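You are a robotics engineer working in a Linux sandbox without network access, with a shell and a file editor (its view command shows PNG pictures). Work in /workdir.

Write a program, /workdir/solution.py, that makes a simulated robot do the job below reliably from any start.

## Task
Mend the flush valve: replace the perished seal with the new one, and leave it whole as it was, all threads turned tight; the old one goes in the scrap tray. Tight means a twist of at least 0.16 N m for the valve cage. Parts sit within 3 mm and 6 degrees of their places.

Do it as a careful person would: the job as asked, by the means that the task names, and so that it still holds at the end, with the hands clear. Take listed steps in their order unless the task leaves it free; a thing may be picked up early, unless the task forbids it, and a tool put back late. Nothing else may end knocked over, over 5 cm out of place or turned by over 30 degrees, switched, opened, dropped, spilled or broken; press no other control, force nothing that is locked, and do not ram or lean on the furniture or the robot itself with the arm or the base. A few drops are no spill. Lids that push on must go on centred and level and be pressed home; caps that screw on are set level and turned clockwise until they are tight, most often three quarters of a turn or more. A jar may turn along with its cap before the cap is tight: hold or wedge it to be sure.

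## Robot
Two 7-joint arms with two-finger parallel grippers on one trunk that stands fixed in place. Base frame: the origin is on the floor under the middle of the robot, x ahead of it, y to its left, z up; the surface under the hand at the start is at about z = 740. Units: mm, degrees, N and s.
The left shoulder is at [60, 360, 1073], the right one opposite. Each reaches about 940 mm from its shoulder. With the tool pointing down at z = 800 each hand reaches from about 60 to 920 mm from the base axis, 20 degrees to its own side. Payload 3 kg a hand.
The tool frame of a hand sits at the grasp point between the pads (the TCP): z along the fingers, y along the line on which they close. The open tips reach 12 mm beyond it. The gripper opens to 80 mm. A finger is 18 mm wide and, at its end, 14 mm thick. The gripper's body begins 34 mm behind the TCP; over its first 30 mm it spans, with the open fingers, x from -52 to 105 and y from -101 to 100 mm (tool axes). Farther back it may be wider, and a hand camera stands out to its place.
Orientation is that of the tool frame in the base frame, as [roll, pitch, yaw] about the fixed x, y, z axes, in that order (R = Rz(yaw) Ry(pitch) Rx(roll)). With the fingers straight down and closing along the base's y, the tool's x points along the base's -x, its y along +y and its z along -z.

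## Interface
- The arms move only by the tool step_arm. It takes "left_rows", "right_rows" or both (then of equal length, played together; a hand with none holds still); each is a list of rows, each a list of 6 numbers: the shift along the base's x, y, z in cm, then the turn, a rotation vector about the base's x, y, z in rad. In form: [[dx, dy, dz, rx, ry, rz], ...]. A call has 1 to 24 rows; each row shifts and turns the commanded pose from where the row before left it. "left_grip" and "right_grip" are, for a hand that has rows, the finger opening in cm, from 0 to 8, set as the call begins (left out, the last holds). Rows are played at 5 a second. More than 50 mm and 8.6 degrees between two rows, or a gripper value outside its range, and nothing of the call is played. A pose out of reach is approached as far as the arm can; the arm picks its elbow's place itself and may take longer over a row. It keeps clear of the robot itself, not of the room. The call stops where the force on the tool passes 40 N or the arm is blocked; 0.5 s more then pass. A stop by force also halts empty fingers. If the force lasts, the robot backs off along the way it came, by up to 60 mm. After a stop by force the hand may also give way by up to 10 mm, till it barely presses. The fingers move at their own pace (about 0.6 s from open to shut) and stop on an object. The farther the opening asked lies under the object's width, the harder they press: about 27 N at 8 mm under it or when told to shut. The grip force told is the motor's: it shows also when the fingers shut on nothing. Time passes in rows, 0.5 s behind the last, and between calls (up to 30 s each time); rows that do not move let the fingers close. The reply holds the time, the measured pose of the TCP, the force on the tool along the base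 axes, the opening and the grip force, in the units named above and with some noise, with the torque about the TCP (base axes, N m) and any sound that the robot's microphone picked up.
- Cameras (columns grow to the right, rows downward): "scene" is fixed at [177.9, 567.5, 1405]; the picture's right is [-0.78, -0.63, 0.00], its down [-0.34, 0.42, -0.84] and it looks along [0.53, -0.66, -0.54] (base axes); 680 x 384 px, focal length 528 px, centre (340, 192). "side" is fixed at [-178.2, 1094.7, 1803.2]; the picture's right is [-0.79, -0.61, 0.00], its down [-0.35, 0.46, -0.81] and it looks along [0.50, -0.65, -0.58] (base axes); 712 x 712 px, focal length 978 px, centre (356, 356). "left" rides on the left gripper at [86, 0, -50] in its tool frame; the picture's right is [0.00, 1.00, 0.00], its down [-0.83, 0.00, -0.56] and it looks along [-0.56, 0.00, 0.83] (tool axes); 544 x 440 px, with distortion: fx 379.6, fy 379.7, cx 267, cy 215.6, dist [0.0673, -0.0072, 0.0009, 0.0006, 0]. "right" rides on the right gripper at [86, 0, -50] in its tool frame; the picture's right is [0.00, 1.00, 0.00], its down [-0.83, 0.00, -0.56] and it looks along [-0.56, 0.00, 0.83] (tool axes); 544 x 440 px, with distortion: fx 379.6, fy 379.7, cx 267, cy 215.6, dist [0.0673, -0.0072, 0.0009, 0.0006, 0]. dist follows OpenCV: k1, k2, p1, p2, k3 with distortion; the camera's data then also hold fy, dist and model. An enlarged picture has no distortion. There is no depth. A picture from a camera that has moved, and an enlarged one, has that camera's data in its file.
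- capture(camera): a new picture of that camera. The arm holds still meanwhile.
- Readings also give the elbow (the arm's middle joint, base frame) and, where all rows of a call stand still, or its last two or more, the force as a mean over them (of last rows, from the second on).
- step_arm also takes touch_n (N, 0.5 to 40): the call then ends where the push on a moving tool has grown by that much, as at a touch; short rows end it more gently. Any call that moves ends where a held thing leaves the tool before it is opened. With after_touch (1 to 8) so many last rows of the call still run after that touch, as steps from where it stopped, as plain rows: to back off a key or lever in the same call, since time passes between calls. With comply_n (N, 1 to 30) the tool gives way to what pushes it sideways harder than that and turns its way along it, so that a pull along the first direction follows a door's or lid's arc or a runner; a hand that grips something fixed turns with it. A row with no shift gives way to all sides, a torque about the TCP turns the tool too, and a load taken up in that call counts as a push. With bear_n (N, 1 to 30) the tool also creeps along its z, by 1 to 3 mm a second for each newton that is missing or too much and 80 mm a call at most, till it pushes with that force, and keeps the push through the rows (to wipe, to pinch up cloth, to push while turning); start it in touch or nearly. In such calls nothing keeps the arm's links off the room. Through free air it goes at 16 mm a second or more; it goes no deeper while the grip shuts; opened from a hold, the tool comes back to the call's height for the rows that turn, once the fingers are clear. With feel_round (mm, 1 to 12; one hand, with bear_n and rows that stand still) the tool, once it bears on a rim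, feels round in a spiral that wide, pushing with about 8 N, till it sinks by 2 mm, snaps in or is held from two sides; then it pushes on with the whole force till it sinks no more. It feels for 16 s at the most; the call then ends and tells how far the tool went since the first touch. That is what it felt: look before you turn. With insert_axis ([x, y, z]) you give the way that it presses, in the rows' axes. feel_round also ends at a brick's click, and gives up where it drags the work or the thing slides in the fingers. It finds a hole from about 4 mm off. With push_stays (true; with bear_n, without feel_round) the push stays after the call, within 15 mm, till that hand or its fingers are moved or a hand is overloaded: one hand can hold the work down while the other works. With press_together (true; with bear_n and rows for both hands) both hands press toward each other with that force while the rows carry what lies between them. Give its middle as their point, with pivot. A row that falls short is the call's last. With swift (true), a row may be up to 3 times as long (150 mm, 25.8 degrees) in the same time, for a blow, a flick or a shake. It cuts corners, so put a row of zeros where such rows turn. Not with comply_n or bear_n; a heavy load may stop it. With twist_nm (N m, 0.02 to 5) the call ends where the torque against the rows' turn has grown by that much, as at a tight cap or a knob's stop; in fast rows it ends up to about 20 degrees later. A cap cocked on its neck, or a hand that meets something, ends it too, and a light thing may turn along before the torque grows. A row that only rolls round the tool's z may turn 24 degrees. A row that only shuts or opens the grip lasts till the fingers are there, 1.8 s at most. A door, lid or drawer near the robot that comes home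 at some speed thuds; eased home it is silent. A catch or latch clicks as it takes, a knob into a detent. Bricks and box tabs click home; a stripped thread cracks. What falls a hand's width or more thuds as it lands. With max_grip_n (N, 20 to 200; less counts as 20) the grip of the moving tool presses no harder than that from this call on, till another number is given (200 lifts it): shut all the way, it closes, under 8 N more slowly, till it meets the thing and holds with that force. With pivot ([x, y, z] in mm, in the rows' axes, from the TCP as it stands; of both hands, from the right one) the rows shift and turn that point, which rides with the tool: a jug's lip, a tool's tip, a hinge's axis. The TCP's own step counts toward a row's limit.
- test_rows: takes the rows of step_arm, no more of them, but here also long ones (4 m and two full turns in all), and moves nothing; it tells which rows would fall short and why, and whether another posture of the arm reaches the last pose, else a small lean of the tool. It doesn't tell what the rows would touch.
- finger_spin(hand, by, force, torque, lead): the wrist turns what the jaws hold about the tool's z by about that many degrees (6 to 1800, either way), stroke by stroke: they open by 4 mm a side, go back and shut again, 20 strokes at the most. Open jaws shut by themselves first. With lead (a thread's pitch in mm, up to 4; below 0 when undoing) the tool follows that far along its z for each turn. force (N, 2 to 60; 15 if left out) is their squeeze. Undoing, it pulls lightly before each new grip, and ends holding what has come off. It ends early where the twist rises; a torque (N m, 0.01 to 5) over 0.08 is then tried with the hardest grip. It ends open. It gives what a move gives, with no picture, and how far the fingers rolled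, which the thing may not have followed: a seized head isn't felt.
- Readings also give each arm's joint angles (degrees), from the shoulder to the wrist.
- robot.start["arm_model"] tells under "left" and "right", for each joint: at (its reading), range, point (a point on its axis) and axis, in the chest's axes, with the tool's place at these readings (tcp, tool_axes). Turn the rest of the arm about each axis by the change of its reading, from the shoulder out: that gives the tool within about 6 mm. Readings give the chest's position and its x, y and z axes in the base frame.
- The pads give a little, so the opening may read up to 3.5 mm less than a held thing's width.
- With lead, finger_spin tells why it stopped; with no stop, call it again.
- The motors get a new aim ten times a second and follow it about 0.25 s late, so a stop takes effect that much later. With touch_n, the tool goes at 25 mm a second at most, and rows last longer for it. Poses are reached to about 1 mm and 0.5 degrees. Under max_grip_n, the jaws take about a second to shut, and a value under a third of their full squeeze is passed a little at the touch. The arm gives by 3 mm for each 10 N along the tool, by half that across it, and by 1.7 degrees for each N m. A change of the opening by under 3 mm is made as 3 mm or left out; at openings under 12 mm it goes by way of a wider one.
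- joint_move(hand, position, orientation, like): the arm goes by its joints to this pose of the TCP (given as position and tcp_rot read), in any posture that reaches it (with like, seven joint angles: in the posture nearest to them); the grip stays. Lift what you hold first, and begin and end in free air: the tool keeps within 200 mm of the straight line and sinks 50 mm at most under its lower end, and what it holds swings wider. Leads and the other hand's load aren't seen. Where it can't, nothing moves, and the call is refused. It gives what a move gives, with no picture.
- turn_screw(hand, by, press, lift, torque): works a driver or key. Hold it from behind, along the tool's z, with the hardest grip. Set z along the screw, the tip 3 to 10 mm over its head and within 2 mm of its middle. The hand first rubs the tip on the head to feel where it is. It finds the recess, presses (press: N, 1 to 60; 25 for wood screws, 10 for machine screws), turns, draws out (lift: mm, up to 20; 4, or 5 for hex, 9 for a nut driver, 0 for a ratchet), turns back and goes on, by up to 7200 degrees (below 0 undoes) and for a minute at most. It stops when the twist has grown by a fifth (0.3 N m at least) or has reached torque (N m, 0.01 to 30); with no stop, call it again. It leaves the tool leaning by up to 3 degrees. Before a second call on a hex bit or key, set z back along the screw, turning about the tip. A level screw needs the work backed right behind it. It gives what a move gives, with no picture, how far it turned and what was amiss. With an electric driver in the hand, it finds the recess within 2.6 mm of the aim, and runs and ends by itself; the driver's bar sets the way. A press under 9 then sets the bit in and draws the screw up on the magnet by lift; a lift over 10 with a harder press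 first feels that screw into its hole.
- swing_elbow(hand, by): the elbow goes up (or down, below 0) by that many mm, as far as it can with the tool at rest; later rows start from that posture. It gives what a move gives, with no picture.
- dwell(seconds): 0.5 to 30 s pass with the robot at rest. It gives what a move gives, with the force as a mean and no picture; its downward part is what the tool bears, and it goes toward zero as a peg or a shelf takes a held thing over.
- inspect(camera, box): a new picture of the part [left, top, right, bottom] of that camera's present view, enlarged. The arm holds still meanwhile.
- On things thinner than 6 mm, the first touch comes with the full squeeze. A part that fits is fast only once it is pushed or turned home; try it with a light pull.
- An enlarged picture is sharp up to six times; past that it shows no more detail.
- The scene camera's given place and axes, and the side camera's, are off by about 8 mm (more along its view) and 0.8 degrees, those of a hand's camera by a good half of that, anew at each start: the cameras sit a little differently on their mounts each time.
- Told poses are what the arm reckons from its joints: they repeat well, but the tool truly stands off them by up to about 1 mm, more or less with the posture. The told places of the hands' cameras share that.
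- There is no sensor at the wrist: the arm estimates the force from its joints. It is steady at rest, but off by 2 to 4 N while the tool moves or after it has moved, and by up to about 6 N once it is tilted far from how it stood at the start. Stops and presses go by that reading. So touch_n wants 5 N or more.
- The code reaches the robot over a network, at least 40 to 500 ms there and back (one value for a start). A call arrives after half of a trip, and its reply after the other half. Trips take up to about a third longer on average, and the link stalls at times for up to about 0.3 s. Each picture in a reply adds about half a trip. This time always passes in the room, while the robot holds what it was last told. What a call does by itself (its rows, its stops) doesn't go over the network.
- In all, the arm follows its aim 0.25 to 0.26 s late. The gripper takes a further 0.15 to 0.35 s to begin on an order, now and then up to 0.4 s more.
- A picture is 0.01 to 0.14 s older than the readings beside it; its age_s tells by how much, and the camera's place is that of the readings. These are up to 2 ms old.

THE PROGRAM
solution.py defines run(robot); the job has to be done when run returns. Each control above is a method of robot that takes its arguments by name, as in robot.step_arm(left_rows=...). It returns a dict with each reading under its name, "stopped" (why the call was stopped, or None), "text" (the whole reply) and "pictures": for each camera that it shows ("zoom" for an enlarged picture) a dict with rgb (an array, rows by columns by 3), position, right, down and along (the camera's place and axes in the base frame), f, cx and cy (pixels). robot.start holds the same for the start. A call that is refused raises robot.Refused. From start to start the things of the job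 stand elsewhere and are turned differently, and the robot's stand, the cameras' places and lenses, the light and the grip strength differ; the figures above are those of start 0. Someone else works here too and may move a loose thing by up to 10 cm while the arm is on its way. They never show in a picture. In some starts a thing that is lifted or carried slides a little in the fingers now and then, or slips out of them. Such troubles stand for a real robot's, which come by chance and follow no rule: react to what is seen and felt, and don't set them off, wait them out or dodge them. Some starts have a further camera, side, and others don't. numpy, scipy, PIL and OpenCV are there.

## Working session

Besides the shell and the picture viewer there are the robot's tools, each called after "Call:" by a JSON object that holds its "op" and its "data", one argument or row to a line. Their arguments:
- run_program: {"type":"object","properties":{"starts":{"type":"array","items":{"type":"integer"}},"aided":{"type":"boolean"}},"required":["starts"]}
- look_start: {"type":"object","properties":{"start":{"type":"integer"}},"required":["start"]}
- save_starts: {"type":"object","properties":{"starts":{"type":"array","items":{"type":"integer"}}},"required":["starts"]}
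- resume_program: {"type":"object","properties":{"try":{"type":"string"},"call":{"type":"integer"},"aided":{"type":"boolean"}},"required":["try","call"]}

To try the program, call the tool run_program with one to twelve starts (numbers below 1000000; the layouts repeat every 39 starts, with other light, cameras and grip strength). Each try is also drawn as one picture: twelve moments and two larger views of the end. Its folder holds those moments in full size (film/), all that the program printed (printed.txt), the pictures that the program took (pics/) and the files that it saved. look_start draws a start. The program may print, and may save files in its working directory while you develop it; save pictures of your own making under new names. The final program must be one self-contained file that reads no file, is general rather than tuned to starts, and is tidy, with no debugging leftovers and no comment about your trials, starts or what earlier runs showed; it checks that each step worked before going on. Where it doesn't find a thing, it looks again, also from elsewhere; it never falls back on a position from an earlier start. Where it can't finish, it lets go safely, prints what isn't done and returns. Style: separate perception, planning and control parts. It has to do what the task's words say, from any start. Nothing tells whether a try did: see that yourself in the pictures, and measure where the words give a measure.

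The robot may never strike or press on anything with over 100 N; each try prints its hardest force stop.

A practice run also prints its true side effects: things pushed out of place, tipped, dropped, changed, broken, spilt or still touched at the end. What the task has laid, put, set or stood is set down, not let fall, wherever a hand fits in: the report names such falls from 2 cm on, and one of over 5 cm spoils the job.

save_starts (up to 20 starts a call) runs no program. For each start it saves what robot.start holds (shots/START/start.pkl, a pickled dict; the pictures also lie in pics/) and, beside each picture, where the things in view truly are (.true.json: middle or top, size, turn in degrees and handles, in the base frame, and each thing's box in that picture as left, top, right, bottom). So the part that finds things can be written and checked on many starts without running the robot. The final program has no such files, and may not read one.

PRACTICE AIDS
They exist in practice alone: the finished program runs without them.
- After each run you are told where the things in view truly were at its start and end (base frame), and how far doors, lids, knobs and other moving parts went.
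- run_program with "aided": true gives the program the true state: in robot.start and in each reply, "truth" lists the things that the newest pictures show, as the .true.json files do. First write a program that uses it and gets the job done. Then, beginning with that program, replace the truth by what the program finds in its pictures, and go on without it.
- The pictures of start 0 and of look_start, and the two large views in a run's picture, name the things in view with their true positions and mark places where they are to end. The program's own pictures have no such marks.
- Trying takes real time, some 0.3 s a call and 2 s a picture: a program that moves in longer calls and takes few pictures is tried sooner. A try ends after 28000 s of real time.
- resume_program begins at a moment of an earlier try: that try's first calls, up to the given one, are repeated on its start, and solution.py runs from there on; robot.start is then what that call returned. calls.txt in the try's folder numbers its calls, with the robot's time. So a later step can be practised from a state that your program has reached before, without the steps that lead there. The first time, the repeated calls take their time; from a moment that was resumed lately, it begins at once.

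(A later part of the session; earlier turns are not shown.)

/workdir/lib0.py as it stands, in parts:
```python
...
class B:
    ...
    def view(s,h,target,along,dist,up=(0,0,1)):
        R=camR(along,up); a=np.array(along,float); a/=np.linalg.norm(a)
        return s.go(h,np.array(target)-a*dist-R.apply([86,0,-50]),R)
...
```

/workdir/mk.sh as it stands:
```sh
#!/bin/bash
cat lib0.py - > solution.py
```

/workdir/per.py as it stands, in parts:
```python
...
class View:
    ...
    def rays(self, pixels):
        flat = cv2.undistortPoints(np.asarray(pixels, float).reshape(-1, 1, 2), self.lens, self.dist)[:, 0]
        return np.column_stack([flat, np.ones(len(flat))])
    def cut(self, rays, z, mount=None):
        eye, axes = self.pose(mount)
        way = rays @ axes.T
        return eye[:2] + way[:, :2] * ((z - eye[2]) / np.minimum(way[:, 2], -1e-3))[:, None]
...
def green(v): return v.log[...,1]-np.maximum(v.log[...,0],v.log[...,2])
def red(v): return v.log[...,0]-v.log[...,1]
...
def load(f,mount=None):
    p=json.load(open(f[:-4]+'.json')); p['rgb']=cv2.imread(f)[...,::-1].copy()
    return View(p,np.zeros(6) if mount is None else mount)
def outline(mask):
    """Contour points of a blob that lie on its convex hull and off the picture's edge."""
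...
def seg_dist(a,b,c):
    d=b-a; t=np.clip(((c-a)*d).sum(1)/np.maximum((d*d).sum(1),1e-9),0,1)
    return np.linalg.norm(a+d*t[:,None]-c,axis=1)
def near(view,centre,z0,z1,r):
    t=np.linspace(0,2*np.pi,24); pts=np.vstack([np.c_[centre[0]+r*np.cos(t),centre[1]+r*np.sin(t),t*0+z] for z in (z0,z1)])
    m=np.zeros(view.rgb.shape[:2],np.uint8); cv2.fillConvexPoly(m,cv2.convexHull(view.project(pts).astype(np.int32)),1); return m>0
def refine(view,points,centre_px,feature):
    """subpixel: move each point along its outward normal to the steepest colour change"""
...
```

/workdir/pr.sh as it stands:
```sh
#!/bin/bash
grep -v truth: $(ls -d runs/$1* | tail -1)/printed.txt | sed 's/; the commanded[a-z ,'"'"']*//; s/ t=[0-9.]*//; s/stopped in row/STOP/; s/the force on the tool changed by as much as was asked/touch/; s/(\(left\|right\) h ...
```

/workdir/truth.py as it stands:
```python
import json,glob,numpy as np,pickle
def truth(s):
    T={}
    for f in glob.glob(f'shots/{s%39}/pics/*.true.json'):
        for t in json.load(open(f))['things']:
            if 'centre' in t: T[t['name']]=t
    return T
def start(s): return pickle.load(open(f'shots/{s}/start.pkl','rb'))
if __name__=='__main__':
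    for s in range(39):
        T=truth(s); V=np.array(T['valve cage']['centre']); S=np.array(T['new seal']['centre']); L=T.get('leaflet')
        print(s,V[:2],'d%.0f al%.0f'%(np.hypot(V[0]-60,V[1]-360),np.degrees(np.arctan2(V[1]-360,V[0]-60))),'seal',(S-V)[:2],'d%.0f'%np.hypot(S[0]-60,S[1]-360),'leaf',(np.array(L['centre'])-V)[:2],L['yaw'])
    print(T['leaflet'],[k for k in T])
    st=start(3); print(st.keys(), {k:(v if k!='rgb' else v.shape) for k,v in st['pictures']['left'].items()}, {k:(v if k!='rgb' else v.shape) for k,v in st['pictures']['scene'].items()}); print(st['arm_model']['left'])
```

```bash
cd /workdir && for r in 011 012 013; do echo == $r; bash pr.sh $r | cut -c1-175 | sed 's/yd=[-0-9.]* //; s/M=\[[^]]*\] //' | tail -32; done
```

```text
== 011
[1]  l p=[610.3,349.7,974.7] tl=90.0 F=[1.9,5.1,3.6] w=23.2 g=27.3  perseal[710,-20,800]y-90t0
[2]  r p=[680.2,-50.3,999.3] tl=0.1 F=[-1.0,-1.6,0.0] w=80.0 g=0.0  perseal[710,-20,800]y-90t0
[3]  r p=[710.2,-20.5,898.9] tl=0.0 F=[1.4,-2.3,0.6] w=80.0 g=0.0  perseal[710,-20,800]y-90t0
[5]  r p=[710.9,-20.6,801.8] tl=0.1 F=[0.3,-0.8,0.0] w=69.9 g=0.0  perseal[710,-20,800]y-90t0
[8]  r p=[710.9,-20.6,801.9] tl=0.1 F=[0.4,-0.8,-0.1] w=60.0 g=0.1  perseal[710,-20,800]y-90t0
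[10]  r p=[710.6,-20.5,801.9] tl=0.1 F=[0.0,-0.6,1.0] w=55.9 g=1.8  perseal[710,-20,801]y-90t0
[12]  r p=[710.6,-20.5,801.9] tl=0.1 F=[0.0,-0.7,1.0] w=55.4 g=13.3  perseal[710,-20,801]y-90t0
[14]  r p=[710.6,-20.5,801.9] tl=0.1 F=[0.0,-0.6,1.0] w=55.2 g=26.1  perseal[710,-20,801]y-90t0
[16]  r p=[710.6,-20.5,801.9] tl=0.1 F=[0.0,-0.6,1.0] w=55.2 g=25.7  perseal[710,-20,801]y-90t0
[18]  r p=[710.6,-20.5,801.9] tl=0.1 F=[0.1,-0.6,0.9] w=60.3 g=0.0  perseal[710,-20,800]y-90t0
[20]  r p=[710.6,-20.5,801.8] tl=0.1 F=[0.1,-0.8,1.0] w=55.7 g=10.5  perseal[710,-20,801]y-90t0
[21]  r p=[710.6,-20.7,808.0] tl=0.1 F=[0.3,-1.6,-1.8] w=52.0 g=1.5 STOP 3  the held thing left the tool[710,-20,804]y-90t3
[22]  r p=[710.5,-20.9,814.0] tl=0.1 F=[-0.2,-1.1,-2.3] w=52.0 g=0.8  perseal[710,-21,810]y-90t3
[23]  r p=[710.6,-21.1,934.5] tl=0.1 F=[0.1,-1.0,-1.5] w=52.0 g=1.0  perseal[711,-21,931]y-90t3
[25]  r p=[685.7,-289.1,930.8] tl=0.3 F=[0.1,-0.8,-0.5] w=52.0 g=1.4  perseal[685,-289,927]y0t3
[26]  r p=[685.2,-290.2,761.9] tl=0.2 F=[0.1,-1.8,1.2] w=52.0 g=1.9  perseal[685,-290,758]y-1t3
[27]  r p=[685.5,-289.4,758.1] tl=0.2 F=[0.6,-1.7,1.4] w=52.0 g=0.9  perseal[685,-290,754]y-1t3
[28]  r p=[685.5,-289.4,758.1] tl=0.2 F=[1.4,-1.6,1.6] w=63.9 g=0.1  perseal[685,-290,748]y0t0
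[30]  r p=[684.9,-289.3,929.8] tl=0.2 F=[0.6,-2.9,-1.1] w=63.9 g=0.1  perseal[685,-290,748]y0t0
[31]  r p=[638.4,-47.1,885.0] tl=28.1 F=[0.0,0.0,0.1] w=63.9 g=0.1  perseal[685,-290,748]y0t0
== 012
[15]  r p=[709.8,-19.0,810.4] tl=0.2 F=[-0.8,-1.8,1.2] w=65.8 g=0.1  newseal[710,-20,800]y-35t0
[17]  r p=[709.8,-19.0,810.3] tl=0.2 F=[-0.8,-1.7,1.2] w=55.4 g=7.4  newseal[710,-20,801]y-35t0
[18]  r p=[709.2,-18.1,822.2] tl=0.2 F=[0.2,-1.7,-2.0] w=52.9 g=0.2 STOP 4  the held thing left the tool[709,-19,810]y-35t0
[19]  r p=[710.0,-19.7,829.8] tl=0.2 F=[1.1,-0.9,-2.2] w=52.9 g=0.7  newseal[710,-20,818]y-35t0
[20] [1.5,0] r p=[711.3,-20.0,821.9] tl=0.1 F=[0.5,-1.2,0.1] w=52.9 g=0.4  newseal[711,-21,810]y-35t0
[21]  r p=[711.1,-19.8,816.8] tl=0.2 F=[0.5,-2.5,0.4] w=53.1 g=0.9 STOP 5  touch[711,-21,804]y-36t4
[22]  r p=[711.6,-20.5,817.1] tl=0.2 F=[-0.7,-0.7,-0.2] w=66.0 g=0.1  newseal[710,-20,800]y-35t0
[23]  r p=[710.3,-19.5,810.3] tl=0.2 F=[0.2,-1.7,0.9] w=66.0 g=0.0  newseal[710,-20,800]y-35t0
[25]  r p=[710.6,-19.9,810.3] tl=0.4 F=[0.7,-1.2,0.5] w=55.4 g=8.0  newseal[710,-20,801]y-35t0
[26]  r p=[710.3,-19.4,822.5] tl=0.4 F=[-0.3,-2.8,-1.5] w=52.7 g=0.9 STOP 4  the held thing left the tool[710,-19,810]y-35t2
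[27]  r p=[710.4,-19.7,830.3] tl=0.2 F=[0.6,-0.8,-1.2] w=52.7 g=0.5  newseal[710,-20,818]y-35t2
[28] [0,1.5] r p=[709.7,-18.5,821.6] tl=0.2 F=[-0.4,-1.9,0.4] w=52.7 g=0.9  newseal[709,-19,810]y-35t2
[29]  r p=[710.1,-18.7,812.4] tl=0.2 F=[0.2,-1.8,1.8] w=55.2 g=7.6 STOP 7  touch[710,-19,801]y-35t1
[30]  r p=[710.2,-18.7,812.4] tl=0.2 F=[0.4,-1.7,1.7] w=66.2 g=0.1  newseal[710,-19,800]y-35t0
[31]  r p=[710.4,-20.2,810.0] tl=0.3 F=[-1.2,-1.5,1.3] w=66.2 g=0.1  newseal[710,-19,800]y-35t0
[33]  r p=[710.4,-20.2,809.9] tl=0.3 F=[-1.2,-1.5,1.3] w=55.4 g=8.6  newseal[710,-19,801]y-35t0
[34]  r p=[709.8,-20.0,821.1] tl=0.3 F=[0.1,-2.0,-2.8] w=52.9 g=0.9 STOP 3  the held thing left the tool[710,-19,810]y-35t0
[35]  r p=[709.6,-19.6,829.6] tl=0.3 F=[0.1,-1.3,-2.7] w=52.9 g=0.9  newseal[709,-19,818]y-35t0
solution.py:12: RuntimeWarning: invalid value encountered in arccos
  p,R=s.pose(h); M=R.as_matrix(); hd=np.degrees(np.arctan2(-M[0,1],M[1,1])); tl=np.degrees(np.arccos(-M[2,2]))
[36] [3,0] r p=[713.0,-20.6,821.6] tl=nan F=[0.9,-1.3,0.6] w=52.9 g=0.3  newseal[713,-20,810]y-35t0
[37]  r p=[713.2,-19.9,816.4] tl=0.1 F=[-1.8,-0.7,1.6] w=52.9 g=0.5 STOP 5  touch[713,-19,806]y-35t3
[38]  r p=[713.3,-19.8,817.4] tl=0.1 F=[-0.2,-0.7,0.0] w=65.8 g=0.1  newseal[738,-6,793]y-114t45
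[39]  r p=[710.3,-20.0,810.8] tl=0.0 F=[1.6,-2.1,0.6] w=66.0 g=0.1  newseal[739,-8,794]y-117t48
[41]  r p=[710.3,-20.0,810.8] tl=0.0 F=[-0.2,-0.8,-0.2] w=52.9 g=0.2  newseal[745,-15,793]y-140t46
[42]  r p=[709.8,-19.7,830.7] tl=0.0 F=[1.0,-1.4,-2.3] w=52.9 g=0.1  newseal[745,-15,793]y-140t46
[43] [0,3] r p=[709.7,-17.1,821.9] tl=0.0 F=[-0.2,-1.7,1.1] w=52.9 g=0.0  newseal[744,-13,792]y-134t43
[44]  r p=[710.0,-17.4,810.4] tl=0.0 F=[0.1,-1.1,1.6] w=52.9 g=0.0  newseal[744,-14,792]y-137t43
[45]  r p=[710.0,-17.4,810.5] tl=0.0 F=[0.1,-1.2,1.6] w=66.0 g=0.1  newseal[744,-14,792]y-137t43
[46]  r p=[709.9,-19.6,810.4] tl=0.1 F=[1.1,-0.8,0.5] w=66.0 g=0.1  newseal[744,-14,792]y-137t43
[48]  r p=[709.9,-19.5,810.5] tl=0.1 F=[1.2,-0.6,0.4] w=52.9 g=0.0  newseal[745,-15,793]y-141t45
[49]  r p=[709.8,-19.8,830.7] tl=0.1 F=[0.8,-1.6,-1.6] w=52.9 g=0.1  newseal[745,-15,793]y-141t45
== 013
[1]  r p=[449.5,-400.3,1099.6] tl=0.1 F=[0.3,-0.8,1.2] w=80.0 g=0.0  liftube[710,-20,856]y-90t0 valcage[710,-20,819]y-90t0
[2] joint_move l p=[663.8,80.0,1040.4] tl=90.2 F=[0.8,6.7,5.0] w=80.0 g=0.1  liftube[710,-20,856]y-90t0 valcage[710,-20,819]y-90t0
   joints left [-30.3,25.0,47.6,120.5,112.8,53.1,27.9] elbow [249.9,400.1,1336.2]
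[3]  l p=[672.2,61.6,847.2] tl=90.0 F=[0.9,5.4,6.3] w=80.0 g=0.0  liftube[710,-20,856]y-90t0 valcage[710,-20,819]y-90t0
[4]  l p=[709.9,-19.6,847.6] tl=90.0 F=[1.7,5.6,5.7] w=80.0 g=0.0  liftube[710,-20,856]y-90t0 valcage[710,-20,819]y-90t0
Traceback (most recent call last):
  File "solution.py",line 102,in run
    b.go('left',*side(V,y0,848),grip=72,quiet=True)
    ~~~~^^^^^^^^^^^^^^^^^^^^^^^^^^^^^^^^^^^^^^^^^^^
  File "solution.py",line 36,in go
    s.step(h,[row]*k,grip,tag,quiet=n>0,**kw)
    ~~~~~~^^^^^^^^^^^^^^^^^^^^^^^^^^^^^^^^^^^
TypeError: <run_path>.B.step() got multiple values for keyword argument 'quiet'
```

```bash
cd /workdir && python3 - <<'E'
import cv2,glob,numpy as np
ims=[]
for s in (11,12,18,25):
    fs=[f for f in sorted(glob.glob(f'runs/015_start{s}/pics/*left.png'))][-3:-1]
    ims.append(np.vstack([cv2.imread(f)[200:] for f in fs]))
cv2.imwrite('/tmp/a.png',np.hstack(ims))
E
```

```text
(no output)
```

View /tmp/a.png

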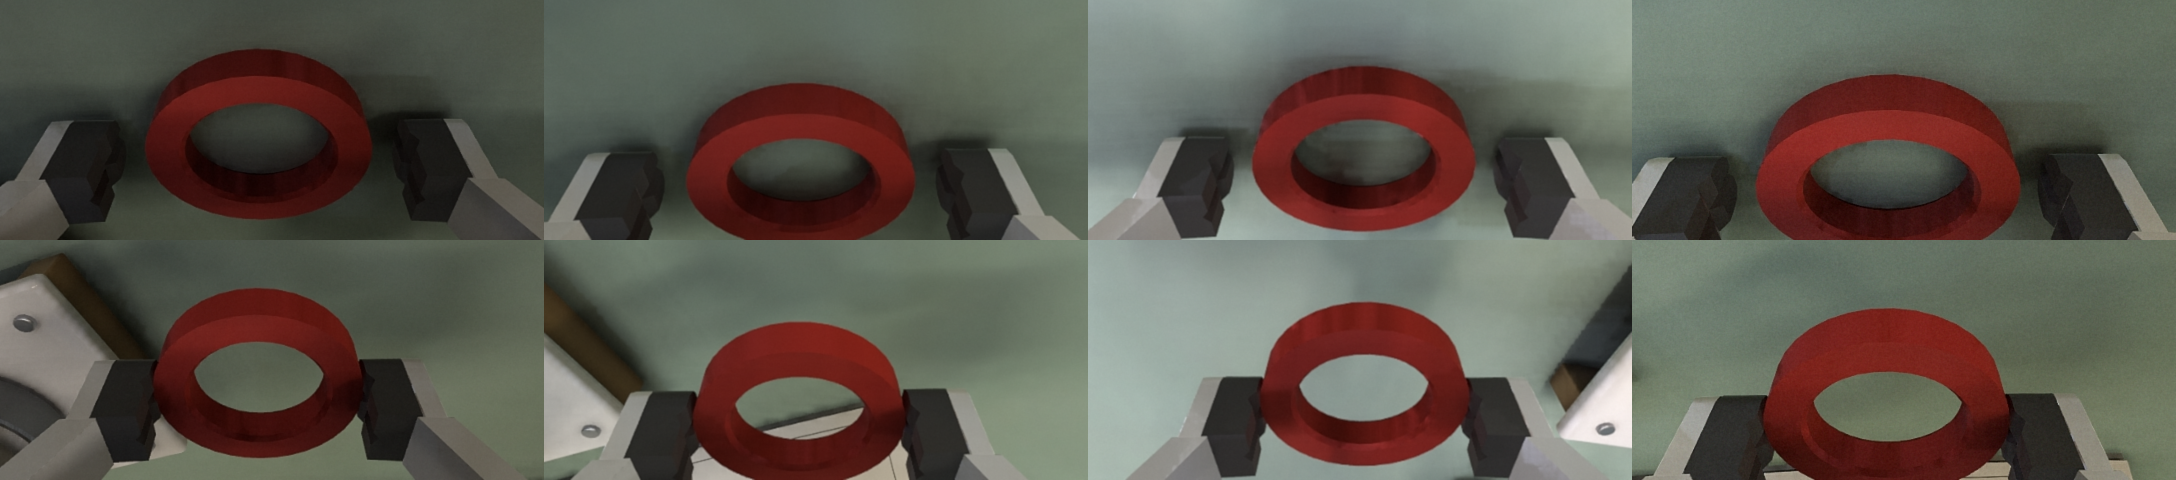

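```bash
cd /workdir && bash mk.sh <<'E'
def run(robot):
    out=[]
    for w in (72,53,72,53,66,53,60,53,57,52,72,51,66,45,53):
        r=robot.step_arm(left_rows=[[0]*6],left_grip=w/10,right_rows=[[0]*6],right_grip=w/10)
        out.append(f"{w}:{r['left_width']}/{r['right_width']}@{r['time']}")
    print(' '.join(out)); out=[]
    for w in (72,53,72,53):
        r=robot.step_arm(left_rows=[[0]*6]+[[0,0,0.3 if w>60 else -0.3,0,0,0]]*7,left_grip=w/10)
        out.append(f"{w}:{r['left_width']}@{r['time']}")
    print(' '.join(out)); print(r['text'][-300:])
E
```

```text
(no output)
```

Call:
{"op": "run_program", "data": {
  "starts": [7,11,15,27],
  "aided": true
}}

```text
start 7: the program ran to its end; ended at 29 s after 19 calls; force stops 0; side effects: none; picture: runs/016_start7/film.png
truly, at the start (base frame, mm): new seal middle [770.0, 97.0, 744.0], turned 94.0 degrees; lift tube middle [760.0, -70.0, 856.0], turned -90.0 degrees; stop ring middle [760.0, -70.0, 874.0], turned -90.0 degrees; flush button middle [760.0, -70.0, 916.0], turned -90.0 degrees; valve cage middle [760.0, -70.0, 819.0], turned -90.0 degrees; perished seal middle [760.0, -70.0, 800.0], turned -90.0 degrees; scrap tray top [735.0, -340.0, 744.0], turned -90.0 degrees; scrap tray middle [735.0, -340.0, 752.0], turned -90.0 degrees
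truly, at the end (base frame, mm): new seal middle [770.0, 97.0, 744.0], turned 94.0 degrees; lift tube middle [760.0, -70.0, 856.0], turned -90.0 degrees; stop ring middle [760.0, -70.0, 874.0], turned -90.0 degrees; flush button middle [760.0, -70.0, 916.0], turned -90.0 degrees; valve cage middle [760.0, -70.0, 819.0], turned -90.0 degrees; perished seal middle [760.0, -70.0, 800.0], turned -90.0 degrees; scrap tray top [735.0, -340.0, 744.0], turned -90.0 degrees; scrap tray middle [735.0, -340.0, 752.0], turned -90.0 degrees
72:72.0/72.0@1.1 53:53.0/53.0@2.5 72:72.0/72.0@3.7 53:53.0/53.0@5.0 66:66.0/66.0@6.2 53:53.0/53.0@7.4 60:60.0/60.0@8.6 53:53.0/53.0@9.7 57:57.0/57.0@10.9 52:52.0/52.0@12.1 72:72.0/72.0@13.4 51:51.0/51.0@14.6 66:66.0/66.0@15.9 45:45.0/45.0@17.3 53:53.0/53.0@18.6
72:72.0@21.2 53:53.0@23.6 72:72.0@26.2 53:53.0@28.9
ght_width: 53.0
right_grasp_force: 0.0
right_joint angles: [1.3, -5.7, -0.1, 120.0, 0.0, 65.9, 1.2]
right_elbow: [111.0, -359.1, 1395.8]
left joints allow a turn about the tool's z of: [220.0, -100.0]
chest position: [-0.2, 0.0, 1072.9]
chest axes: [[1.0, 0.0, 0.0], [0.0, 1.0, 0.0], [0.0, 0.0, 1.0]]

start 11: the program ran to its end; ended at 30 s after 19 calls; force stops 0; side effects: none; picture: runs/016_start11/film.png
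truly, at the start (base frame, mm): new seal middle [628.0, 230.0, 744.0], turned -119.0 degrees; lift tube middle [660.0, 80.0, 856.0], turned -90.0 degrees; stop ring middle [660.0, 80.0, 874.0], turned -90.0 degrees; flush button middle [660.0, 80.0, 916.0], turned -90.0 degrees; valve cage middle [660.0, 80.0, 819.0], turned -90.0 degrees; perished seal middle [660.0, 80.0, 800.0], turned -90.0 degrees; scrap tray top [635.0, -190.0, 744.0], turned -90.0 degrees; scrap tray middle [635.0, -190.0, 752.0], turned -90.0 degrees
truly, at the end (base frame, mm): new seal middle [628.0, 230.0, 744.0], turned -119.0 degrees; lift tube middle [660.0, 80.0, 856.0], turned -90.0 degrees; stop ring middle [660.0, 80.0, 874.0], turned -90.0 degrees; flush button middle [660.0, 80.0, 916.0], turned -90.0 degrees; valve cage middle [660.0, 80.0, 819.0], turned -90.0 degrees; perished seal middle [660.0, 80.0, 800.0], turned -90.0 degrees; scrap tray top [635.0, -190.0, 744.0], turned -90.0 degrees; scrap tray middle [635.0, -190.0, 752.0], turned -90.0 degrees
72:71.9/71.9@1.1 53:53.1/53.1@2.4 72:71.9/71.9@3.7 53:53.1/53.1@5.0 66:66.0/66.0@6.3 53:53.1/53.1@7.6 60:60.1/60.1@8.9 53:53.1/53.1@10.0 57:57.1/57.1@11.1 52:52.1/52.1@12.4 72:71.9/71.9@13.7 51:51.2/51.2@15.0 66:66.0/66.0@16.3 45:44.9/44.9@17.4 53:53.1/53.1@18.7
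72:71.9@21.4 53:53.1@24.1 72:71.9@26.8 53:53.1@29.5
ght_width: 53.1
right_grasp_force: 0.0
right_joint angles: [9.8, -2.4, 4.9, 107.6, 0.2, 74.8, 14.6]
right_elbow: [127.1, -341.0, 1391.9]
left joints allow a turn about the tool's z of: [220.0, -110.0]
chest position: [-0.0, 0.2, 1073.1]
chest axes: [[1.0, 0.0, 0.0], [0.0, 1.0, 0.0], [0.0, 0.0, 1.0]]

start 15: the program ran to its end; ended at 28 s after 19 calls; force stops 0; side effects: none; picture: runs/016_start15/film.png
truly, at the start (base frame, mm): new seal middle [745.0, 224.0, 744.0], turned 177.0 degrees; lift tube middle [760.0, 30.0, 856.0], turned -90.0 degrees; stop ring middle [760.0, 30.0, 874.0], turned -90.0 degrees; flush button middle [760.0, 30.0, 916.0], turned -90.0 degrees; valve cage middle [760.0, 30.0, 819.0], turned -90.0 degrees; perished seal middle [760.0, 30.0, 800.0], turned -90.0 degrees; scrap tray top [735.0, -240.0, 744.0], turned -90.0 degrees; scrap tray middle [735.0, -240.0, 752.0], turned -90.0 degrees
truly, at the end (base frame, mm): new seal middle [745.0, 224.0, 744.0], turned 177.0 degrees; lift tube middle [760.0, 30.0, 856.0], turned -90.0 degrees; stop ring middle [760.0, 30.0, 874.0], turned -90.0 degrees; flush button middle [760.0, 30.0, 916.0], turned -90.0 degrees; valve cage middle [760.0, 30.0, 819.0], turned -90.0 degrees; perished seal middle [760.0, 30.0, 800.0], turned -90.0 degrees; scrap tray top [735.0, -240.0, 744.0], turned -90.0 degrees; scrap tray middle [735.0, -240.0, 752.0], turned -90.0 degrees
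72:72.0/72.0@1.2 53:52.9/52.9@2.4 72:72.0/72.0@3.5 53:52.9/52.9@4.7 66:66.1/66.1@5.9 53:52.9/52.9@7.0 60:59.9/59.9@8.2 53:52.9/52.9@9.4 57:57.1/57.1@10.6 52:52.1/52.1@11.7 72:72.0/72.0@12.9 51:51.0/51.0@14.1 66:66.1/66.1@15.2 45:45.1/45.1@16.4 53:52.9/52.9@17.4
72:72.0@19.9 53:52.9@22.5 72:72.0@25.1 53:52.9@27.6
right_width: 52.9
right_grasp_force: 0.0
right_joint angles: [4.9, -2.9, 5.0, 110.3, 0.3, 72.6, 9.9]
right_elbow: [124.9, -347.0, 1393.0]
left joints allow a turn about the tool's z of: [240.0, -100.0]
chest position: [0.2, 0.0, 1073.0]
chest axes: [[1.0, 0.0, 0.0], [0.0, 1.0, 0.0], [0.0, 0.0, 1.0]]

start 27: the program ran to its end; ended at 29 s after 19 calls; force stops 0; side effects: none; picture: runs/016_start27/film.png
truly, at the start (base frame, mm): new seal middle [510.0, 179.0, 744.0], turned -66.0 degrees; lift tube middle [710.0, 80.0, 856.0], turned -90.0 degrees; stop ring middle [710.0, 80.0, 874.0], turned -90.0 degrees; flush button middle [710.0, 80.0, 916.0], turned -90.0 degrees; valve cage middle [710.0, 80.0, 819.0], turned -90.0 degrees; perished seal middle [710.0, 80.0, 800.0], turned -90.0 degrees; scrap tray top [685.0, -190.0, 744.0], turned -90.0 degrees; scrap tray middle [685.0, -190.0, 752.0], turned -90.0 degrees
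truly, at the end (base frame, mm): new seal middle [510.0, 179.0, 744.0], turned -66.0 degrees; lift tube middle [710.0, 80.0, 856.0], turned -90.0 degrees; stop ring middle [710.0, 80.0, 874.0], turned -90.0 degrees; flush button middle [710.0, 80.0, 916.0], turned -90.0 degrees; valve cage middle [710.0, 80.0, 819.0], turned -90.0 degrees; perished seal middle [710.0, 80.0, 800.0], turned -90.0 degrees; scrap tray top [685.0, -190.0, 744.0], turned -90.0 degrees; scrap tray middle [685.0, -190.0, 752.0], turned -90.0 degrees
72:72.0/72.0@1.2 53:53.0/53.0@2.4 72:72.0/72.0@3.5 53:53.0/53.0@4.7 66:66.0/66.0@5.9 53:53.0/53.0@7.1 60:60.0/60.0@8.3 53:53.0/53.0@9.6 57:57.0/57.0@10.8 52:52.0/52.0@11.8 72:72.0/72.0@13.0 51:51.0/51.0@14.2 66:66.0/66.0@15.8 45:45.0/45.0@17.0 53:53.0/53.0@18.2
72:72.0@20.9 53:53.0@23.5 72:72.0@26.1 53:53.0@28.5
ight_width: 53.0
right_grasp_force: 0.0
right_joint angles: [8.2, -2.2, 4.9, 112.7, 0.2, 69.5, 13.1]
right_elbow: [128.1, -343.0, 1391.9]
left joints allow a turn about the tool's z of: [280.0, -160.0]
chest position: [0.1, 0.1, 1073.0]
chest axes: [[1.0, 0.0, 0.0], [0.0, 1.0, 0.0], [0.0, 0.0, 1.0]]
```

```bash
cd /workdir && cat > tc2.py <<'E'
from per import *
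from truth import *
from scipy.ndimage import map_coordinates
import sys
np.set_printoptions(precision=2,suppress=True,linewidth=200)
MODE=sys.argv[1]
def sharpen(view,points,tint):
    f=cv2.GaussianBlur(view.rgb.astype(np.float32),(0,0),0.8)@np.array(tint,np.float32)
    at=lambda im,p: map_coordinates(im,[p[...,1],p[...,0]],order=1,mode='nearest')
    g=cv2.GaussianBlur(f,(0,0),1.5)
    n=-np.stack([at(np.gradient(g,axis=a),points) for a in (1,0)],-1); n/=np.linalg.norm(n,axis=1)[:,None]+1e-9
    s=np.arange(-3.5,5.51,0.25)
    prof=at(f,points[:,None]+n[:,None]*s[None,:,None])
    a=prof[:,:4].mean(1,keepdims=True); b=prof[:,-4:].mean(1,keepdims=True)
    frac=np.clip((prof-b)/np.maximum(a-b,1),0,1)
    return points+n*(s[0]-0.125+frac.sum(1)*0.25)[:,None]
def hole(mask):
    cs,hi=cv2.findContours(mask.astype(np.uint8),cv2.RETR_CCOMP,cv2.CHAIN_APPROX_NONE)
    hs=[c for c,h in zip(cs,hi[0]) if h[3]>=0]
    return max(hs,key=cv2.contourArea)[:,0].astype(float) if hs else np.zeros((0,2))
def fine(v,p,kind):
    if MODE=='none' or len(p)<5: return p
    if MODE=='rgb' or (MODE=='mix' and kind=='r'): return refine(v,p,None,red(v) if kind=='r' else green(v))
    return sharpen(v,p,(1,-.5,-.5) if kind=='r' else (-.5,1,-.5))
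def ringres(v,m,o,i,c,z0,z1,R,r,warp=np.eye(2)):
    W=lambda p:(p-c)@warp
    e=[seg_dist(W(v.cut(o,z0,m)),W(v.cut(o,z1,m)),np.zeros(2))-R]
    if i is not None and len(i): e.append(np.maximum(*[np.linalg.norm(W(v.cut(i,z,m)),axis=1) for z in (z0,z1)])-r)
    return np.concatenate(e)
for s in (7,11,12,15,18,25,27):
    T=truth(s); V=np.array(T['stop ring']['centre'])[:2]; S=np.array(T['new seal']['centre'])[:2]
    M=np.zeros(6)
    fs=[f for f in sorted(glob.glob(f'runs/015_start{s}/pics/*left.png'))]
    views=[load(f,M) for f in fs]; obs=[]
    for v in views[:5]:
        p=outline((green(v)>0.3)&near(v,V,860,888,32))
        if len(p)>=30: obs.append((v,v.rays(fine(v,p,'g'))))
    def redobs(v):
        m=red(v)>0.55; return v,v.rays(fine(v,outline(m),'r')),v.rays(fine(v,hole(m),'r'))
    sobs=[redobs(v) for v in views[5:7]]
    def res(x,split=False):
        out=[]; m=x[2:8]
        for v,r in obs:
            e=ringres(v,m,r,None,x[:2],866+x[9],882+x[9],x[8],0)
            out.append((e*v.f/np.linalg.norm(v.position-np.r_[x[:2],874])-x[14])*np.sqrt(30/len(e)))
        for v,o,i in sobs:
            e=ringres(v,m,o,i,x[10:12],740+x[15],749+x[15],x[12],x[13])
            out.append(e*v.f/np.linalg.norm(v.position-np.r_[x[10:12],745])*np.sqrt(30/len(e)))
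        if split: return out
        sg=np.array([3]*3+[np.radians(.3)]*3)
        return np.concatenate(out+[m/sg*.5,[(x[8]-20.5)/.5*.5,x[9]/.7*.5,x[15]/.7*.5,x[14]/1*.5]])
    x0=np.r_[V+[3,-3],np.zeros(6),20.5,0,S,28,18.5,0,0]
    sc=np.ones(16); sc[5:8]=.005
    x=least_squares(res,x0,x_scale=sc,loss='soft_l1',f_scale=1).x
    x=least_squares(res,x,x_scale=sc,loss='cauchy',f_scale=1).x
    M[:]=x[2:8]
    print(s,'dV',x[:2]-V,'dS',x[10:12]-S,'L',x[2:5],np.degrees(x[5:8]),'R %.2f dz %.2f fat %.2f| seal R %.2f r %.2f dz %.2f'%(x[8],x[9],x[14],x[12],x[13],x[15]),'rms',np.array([np.median(np.abs(o))*np.sqrt(len(o)/30) for o in res(x,True)]))
    if s in (11,12,18,25):
      def tool(v):
          y=v.axes[:,0]; X=-0.8282*v.axes[:,1]-0.5604*v.axes[:,2]; Z=np.cross(X,y); return v.position-86*X+50*Z,np.column_stack([X,y,Z])
      p0,R0=tool(views[6]); print('    straddle',(np.r_[x[10:12],744.5+x[15]]-p0)@R0,end='')
      for v in views[7:9]:
        _,o,i=redobs(v); p,R=tool(v); A=R[:2,:2]
        def f(c):
            w=A@np.diag([1/(1+c[3]/23),1/(1-c[3]/23)])
            P=p+R@c[:3]
            # same radial shift inside and outside
            def d(q):
                q=(q-P[:2])@A; rr=np.linalg.norm(q,axis=-1); return rr-c[3]*(q[...,0]**2-q[...,1]**2)/rr**2
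            t=np.linspace(0,1,9)[:,None,None]
            a,b=v.cut(o,P[2]-4.5),v.cut(o,P[2]+4.5)
            return np.r_[d(a+(b-a)*t).min(0)-x[12],np.maximum(d(v.cut(i,P[2]-4.5)),d(v.cut(i,P[2]+4.5)))-x[13]]
        fit=least_squares(f,[0,0,10,1.],loss='cauchy',f_scale=.3)
        print('  hand',fit.x,'%.2f'%np.median(np.abs(fit.fun)),end='')
      print()
E
for m in chroma mix; do echo $m; python3 tc2.py $m; done
```

```text
chroma
7 dV [1.39 0.33] dS [0.05 1.17] L [2.45 1.32 1.12] [0.3  0.42 0.09] R 20.59 dz 0.50 fat -0.13| seal R 27.15 r 19.34 dz 2.20 rms [0.26 0.29 0.26 0.19 0.42 0.37]
11 dV [ 0.26 -1.15] dS [ 1.08 -0.73] L [ 2.17  6.26 -1.79] [0.02 0.05 0.46] R 20.84 dz 1.14 fat -0.41| seal R 27.94 r 19.63 dz 0.48 rms [0.18 0.25 0.17 0.2  0.24 0.3  0.3 ]
    straddle [-1.9  -0.11  9.33]  hand [-4.7  -0.29 11.87  0.94] 0.11  hand [-4.71 -0.28 11.88  0.92] 0.11
12 dV [ 0.21 -0.43] dS [ 1.06 -0.34] L [ 2.86 -1.86  0.77] [-0.16  0.27  0.51] R 20.79 dz 0.34 fat -0.26| seal R 27.80 r 19.65 dz 0.15 rms [0.25 0.2  0.15 0.36 0.19 0.33 0.37]
    straddle [-2.59  0.43 10.8 ]  hand [-5.51 -0.06 13.25  0.88] 0.14  hand [-5.56 -0.04 13.3   0.85] 0.14
15 dV [ 1.08 -0.22] dS [ 1.07 -0.26] L [0.12 2.87 6.26] [ 0.14  0.57 -0.35] R 20.88 dz 0.24 fat -0.21| seal R 27.78 r 19.59 dz 0.61 rms [0.12 0.35 0.18 0.22 0.15 0.36 0.3 ]
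18 dV [-0.46 -0.11] dS [-0.09  0.63] L [-2.84 -0.08 -4.49] [ 0.05  0.36 -0.22] R 20.64 dz -0.22 fat -0.13| seal R 27.73 r 19.58 dz 0.18 rms [0.22 0.27 0.25 0.27 0.37 0.33 0.33]
    straddle [ 1.08 -0.09  9.3 ]  hand [-1.05  0.24 12.35  0.63] 0.09  hand [-1.1   0.23 12.4   0.62] 0.10
25 dV [-1.31 -0.61] dS [-0.92 -0.38] L [1.61 1.39 9.7 ] [-0.08  0.69  0.13] R 21.22 dz 0.18 fat -0.94| seal R 27.60 r 19.47 dz 1.16 rms [0.11 0.27 0.21 0.32 0.25 0.44 0.29]
    straddle [0.68 0.32 7.88]  hand [-1.4  -0.11 11.21  0.58] 0.11  hand [-1.4  -0.1  11.21  0.54] 0.11
27 dV [ 0.12 -0.24] dS [ 0.09 -1.22] L [ 1.97  0.93 -3.36] [-0.15 -0.05  0.04] R 20.70 dz 0.25 fat -0.29| seal R 27.94 r 19.71 dz -0.30 rms [0.3  0.29 0.23 0.23 0.39 0.29 0.35]
mix
7 dV [1.42 0.34] dS [0.04 1.2 ] L [2.62 0.08 1.87] [0.11 0.38 0.11] R 20.63 dz -0.28 fat -0.23| seal R 27.23 r 19.38 dz 0.82 rms [0.22 0.29 0.24 0.18 0.34 0.37]
11 dV [ 0.26 -1.15] dS [ 0.94 -0.67] L [ 2.18  6.02 -1.67] [-0.02  0.05  0.47] R 20.85 dz 0.99 fat -0.43| seal R 27.95 r 19.57 dz 0.26 rms [0.18 0.27 0.18 0.18 0.25 0.25 0.25]
    straddle [-1.74 -0.09  9.55]  hand [-4.55 -0.29 12.    0.93] 0.09  hand [-4.57 -0.28 12.01  0.92] 0.10
12 dV [ 0.21 -0.43] dS [ 0.93 -0.28] L [ 2.86 -1.95  0.83] [-0.17  0.27  0.51] R 20.79 dz 0.29 fat -0.26| seal R 27.76 r 19.67 dz 0.13 rms [0.24 0.2  0.15 0.36 0.18 0.29 0.33]
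    straddle [-2.44  0.44 10.82]  hand [-5.31 -0.07 13.21  0.83] 0.12  hand [-5.37 -0.05 13.27  0.8 ] 0.12
15 dV [ 1.08 -0.21] dS [ 0.99 -0.25] L [0.1  2.75 6.32] [ 0.12  0.58 -0.33] R 20.88 dz 0.17 fat -0.21| seal R 27.76 r 19.58 dz 0.50 rms [0.12 0.36 0.18 0.21 0.15 0.31 0.3 ]
18 dV [-0.46 -0.1 ] dS [-0.12  0.8 ] L [-2.82 -0.18 -4.44] [ 0.03  0.35 -0.21] R 20.65 dz -0.28 fat -0.14| seal R 27.69 r 19.53 dz 0.15 rms [0.22 0.26 0.25 0.27 0.37 0.31 0.28]
    straddle [ 1.25 -0.08  9.33]  hand [-0.87  0.23 12.34  0.63] 0.07  hand [-0.92  0.22 12.38  0.61] 0.07
25 dV [-1.28 -0.6 ] dS [-1.   -0.31] L [1.69 0.78 9.97] [-0.18  0.68  0.15] R 21.22 dz -0.22 fat -0.92| seal R 27.65 r 19.48 dz 0.52 rms [0.11 0.3  0.22 0.29 0.22 0.37 0.3 ]
    straddle [0.79 0.37 8.52]  hand [-1.24 -0.08 11.75  0.55] 0.08  hand [-1.24 -0.07 11.75  0.52] 0.08
27 dV [ 0.12 -0.24] dS [ 0.06 -1.02] L [ 1.97  0.9  -3.34] [-0.15 -0.05  0.03] R 20.70 dz 0.22 fat -0.29| seal R 27.91 r 19.60 dz -0.25 rms [0.3  0.28 0.23 0.23 0.39 0.27 0.23]
```

```bash
cd /workdir && python3 - <<'E'
s=open('tc2.py').read()
s=s.replace("def ringres(v,m,o,i,c,z0,z1,R,r,warp=np.eye(2)):","def ringres(v,m,o,i,c,z0,z1,R,r,warp=np.eye(2),ci=0):")
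s=s.replace("for z in (z0,z1)])-r)","for z in (z0+ci,z1-ci)])-r)")
s=s.replace("x[10:12],740+x[15],749+x[15],x[12],x[13])","x[10:12],740+x[15]+x[17],749+x[15]-x[17],x[12],x[13],ci=x[16])")
s=s.replace("S,28,18.5,0,0]","S,28,18.5,0,0,1,0]").replace("np.ones(16)","np.ones(18)")
s=s.replace("x[12],x[13],x[15]),'rms'","x[12],x[13],x[15]),'ch',x[16:18],'rms'")
a=s.index("        def f(c):"); b=s.index("      print()")
s=s[:a]+'''        c0=(np.r_[x[10:12],744.5+x[15]]-p0)@R0
        def f(c):
            P=p+R@np.r_[c[:2],c0[2]]
            return ringres(v,M,o,i,P[:2],P[2]-4.5+x[17],P[2]+4.5-x[17],x[12],x[13],A@np.diag(1/c[2:4]),x[16])
        fit=least_squares(f,[0,0,1,1.],loss='cauchy',f_scale=.3)
        print('  hand',fit.x[:2],fit.x[2:]*56,'%.2f'%np.median(np.abs(fit.fun)),end='')
'''+s[b:]
open('tc3.py','w').write(s)
E
python3 tc3.py mix;python3 tc3.py chroma
```

```text
7 dV [1.43 0.34] dS [0.15 1.14] L [ 2.66 -0.02  1.92] [0.09 0.37 0.11] R 20.65 dz -0.32 fat -0.27| seal R 27.46 r 18.99 dz 0.61 ch [0.04 0.31] rms [0.2  0.29 0.24 0.18 0.18 0.18]
11 dV [ 0.3  -1.13] dS [ 0.95 -0.64] L [ 2.26  5.26 -1.36] [-0.15  0.03  0.51] R 20.89 dz 0.59 fat -0.50| seal R 27.98 r 19.25 dz -0.51 ch [ 0.65 -0.16] rms [0.17 0.31 0.18 0.19 0.26 0.16 0.21]
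    straddle [-1.74 -0.07 10.32]  hand [-1.31 -0.19] [55.57 52.05] 0.12  hand [-1.3  -0.19] [55.54 52.05] 0.11
12 dV [ 0.23 -0.42] dS [ 0.96 -0.33] L [ 2.84 -2.42  1.07] [-0.26  0.28  0.56] R 20.81 dz 0.08 fat -0.31| seal R 27.80 r 19.09 dz -0.38 ch [ 0.69 -0.05] rms [0.21 0.24 0.15 0.3  0.18 0.15 0.16]
    straddle [-2.49  0.41 11.34]  hand [-1.77  0.01] [55.4  52.02] 0.06  hand [-1.74  0.02] [55.28 52.02] 0.06
15 dV [ 1.1 -0.2] dS [ 1.03 -0.27] L [0.08 2.38 6.54] [ 0.06  0.59 -0.3 ] R 20.90 dz -0.02 fat -0.26| seal R 27.79 r 19.08 dz 0.04 ch [ 0.66 -0.06] rms [0.12 0.39 0.18 0.19 0.15 0.17 0.21]
18 dV [-0.44 -0.1 ] dS [-0.1   0.82] L [-2.78 -0.55 -4.31] [-0.03  0.35 -0.19] R 20.68 dz -0.45 fat -0.18| seal R 27.73 r 19.18 dz -0.18 ch [ 0.47 -0.04] rms [0.22 0.28 0.26 0.24 0.39 0.22 0.22]
    straddle [ 1.27 -0.06  9.66]  hand [3.35 0.13] [54.29 52.11] 0.11  hand [3.37 0.12] [54.23 52.09] 0.12
25 dV [-1.26 -0.59] dS [-1.01 -0.26] L [ 1.78  0.33 10.14] [-0.25  0.66  0.17] R 21.23 dz -0.47 fat -0.94| seal R 27.73 r 19.19 dz 0.08 ch [0.31 0.03] rms [0.11 0.33 0.24 0.26 0.21 0.25 0.23]
    straddle [0.8  0.4  8.96]  hand [3.44 0.04] [54.1  51.33] 0.14  hand [3.44 0.05] [54.05 51.39] 0.13
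27 dV [ 0.14 -0.23] dS [ 0.06 -1.06] L [ 1.98  0.49 -3.14] [-0.23 -0.05  0.07] R 20.74 dz 0.03 fat -0.36| seal R 27.90 r 19.24 dz -0.72 ch [ 0.6  -0.13] rms [0.2  0.27 0.24 0.22 0.38 0.2  0.21]
7 dV [1.42 0.33] dS [0.19 1.11] L [2.6  0.32 1.74] [0.15 0.39 0.1 ] R 20.62 dz -0.15 fat -0.22| seal R 27.48 r 18.75 dz 1.00 ch [0.3  0.31] rms [0.23 0.29 0.23 0.18 0.21 0.28]
11 dV [ 0.28 -1.14] dS [ 1.04 -0.7 ] L [ 2.23  5.52 -1.47] [-0.11  0.04  0.5 ] R 20.88 dz 0.73 fat -0.48| seal R 28.02 r 19.01 dz -0.26 ch [ 0.92 -0.07] rms [0.18 0.29 0.18 0.19 0.26 0.14 0.16]
    straddle [-1.84 -0.09 10.07]  hand [-1.3 -0.2] [55.5  51.98] 0.07  hand [-1.3  -0.19] [55.45 52.  ] 0.07
12 dV [ 0.22 -0.42] dS [ 1.11 -0.39] L [ 2.84 -2.35  1.02] [-0.25  0.28  0.55] R 20.81 dz 0.12 fat -0.31| seal R 27.87 r 19.00 dz -0.40 ch [ 0.74 -0.02] rms [0.2  0.23 0.14 0.3  0.18 0.14 0.14]
    straddle [-2.64  0.41 11.35]  hand [-1.93  0.03] [55.53 52.  ] 0.10  hand [-1.91  0.03] [55.43 52.01] 0.10
15 dV [ 1.1 -0.2] dS [ 1.1  -0.28] L [0.1  2.45 6.51] [ 0.07  0.58 -0.31] R 20.90 dz 0.02 fat -0.25| seal R 27.84 r 18.92 dz 0.09 ch [ 0.8  -0.02] rms [0.11 0.38 0.18 0.19 0.14 0.16 0.19]
18 dV [-0.45 -0.1 ] dS [-0.09  0.68] L [-2.8  -0.4  -4.38] [-0.01  0.35 -0.2 ] R 20.67 dz -0.37 fat -0.16| seal R 27.81 r 18.97 dz -0.09 ch [0.68 0.04] rms [0.23 0.27 0.26 0.25 0.38 0.2  0.15]
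    straddle [ 1.13 -0.07  9.56]  hand [3.27 0.1 ] [54.26 52.15] 0.14  hand [3.28 0.09] [54.21 52.12] 0.13
25 dV [-1.27 -0.6 ] dS [-0.93 -0.31] L [ 1.76  0.49 10.09] [-0.23  0.66  0.16] R 21.23 dz -0.38 fat -0.94| seal R 27.77 r 18.96 dz 0.23 ch [0.54 0.07] rms [0.11 0.32 0.22 0.27 0.22 0.2  0.16]
    straddle [0.72 0.39 8.8 ]  hand [3.48 0.06] [53.95 51.34] 0.14  hand [3.5  0.07] [53.86 51.39] 0.14
27 dV [ 0.13 -0.23] dS [ 0.09 -1.22] L [ 1.98  0.57 -3.18] [-0.21 -0.05  0.07] R 20.73 dz 0.07 fat -0.35| seal R 27.98 r 19.09 dz -0.69 ch [ 0.79 -0.04] rms [0.21 0.28 0.24 0.22 0.38 0.17 0.18]
```

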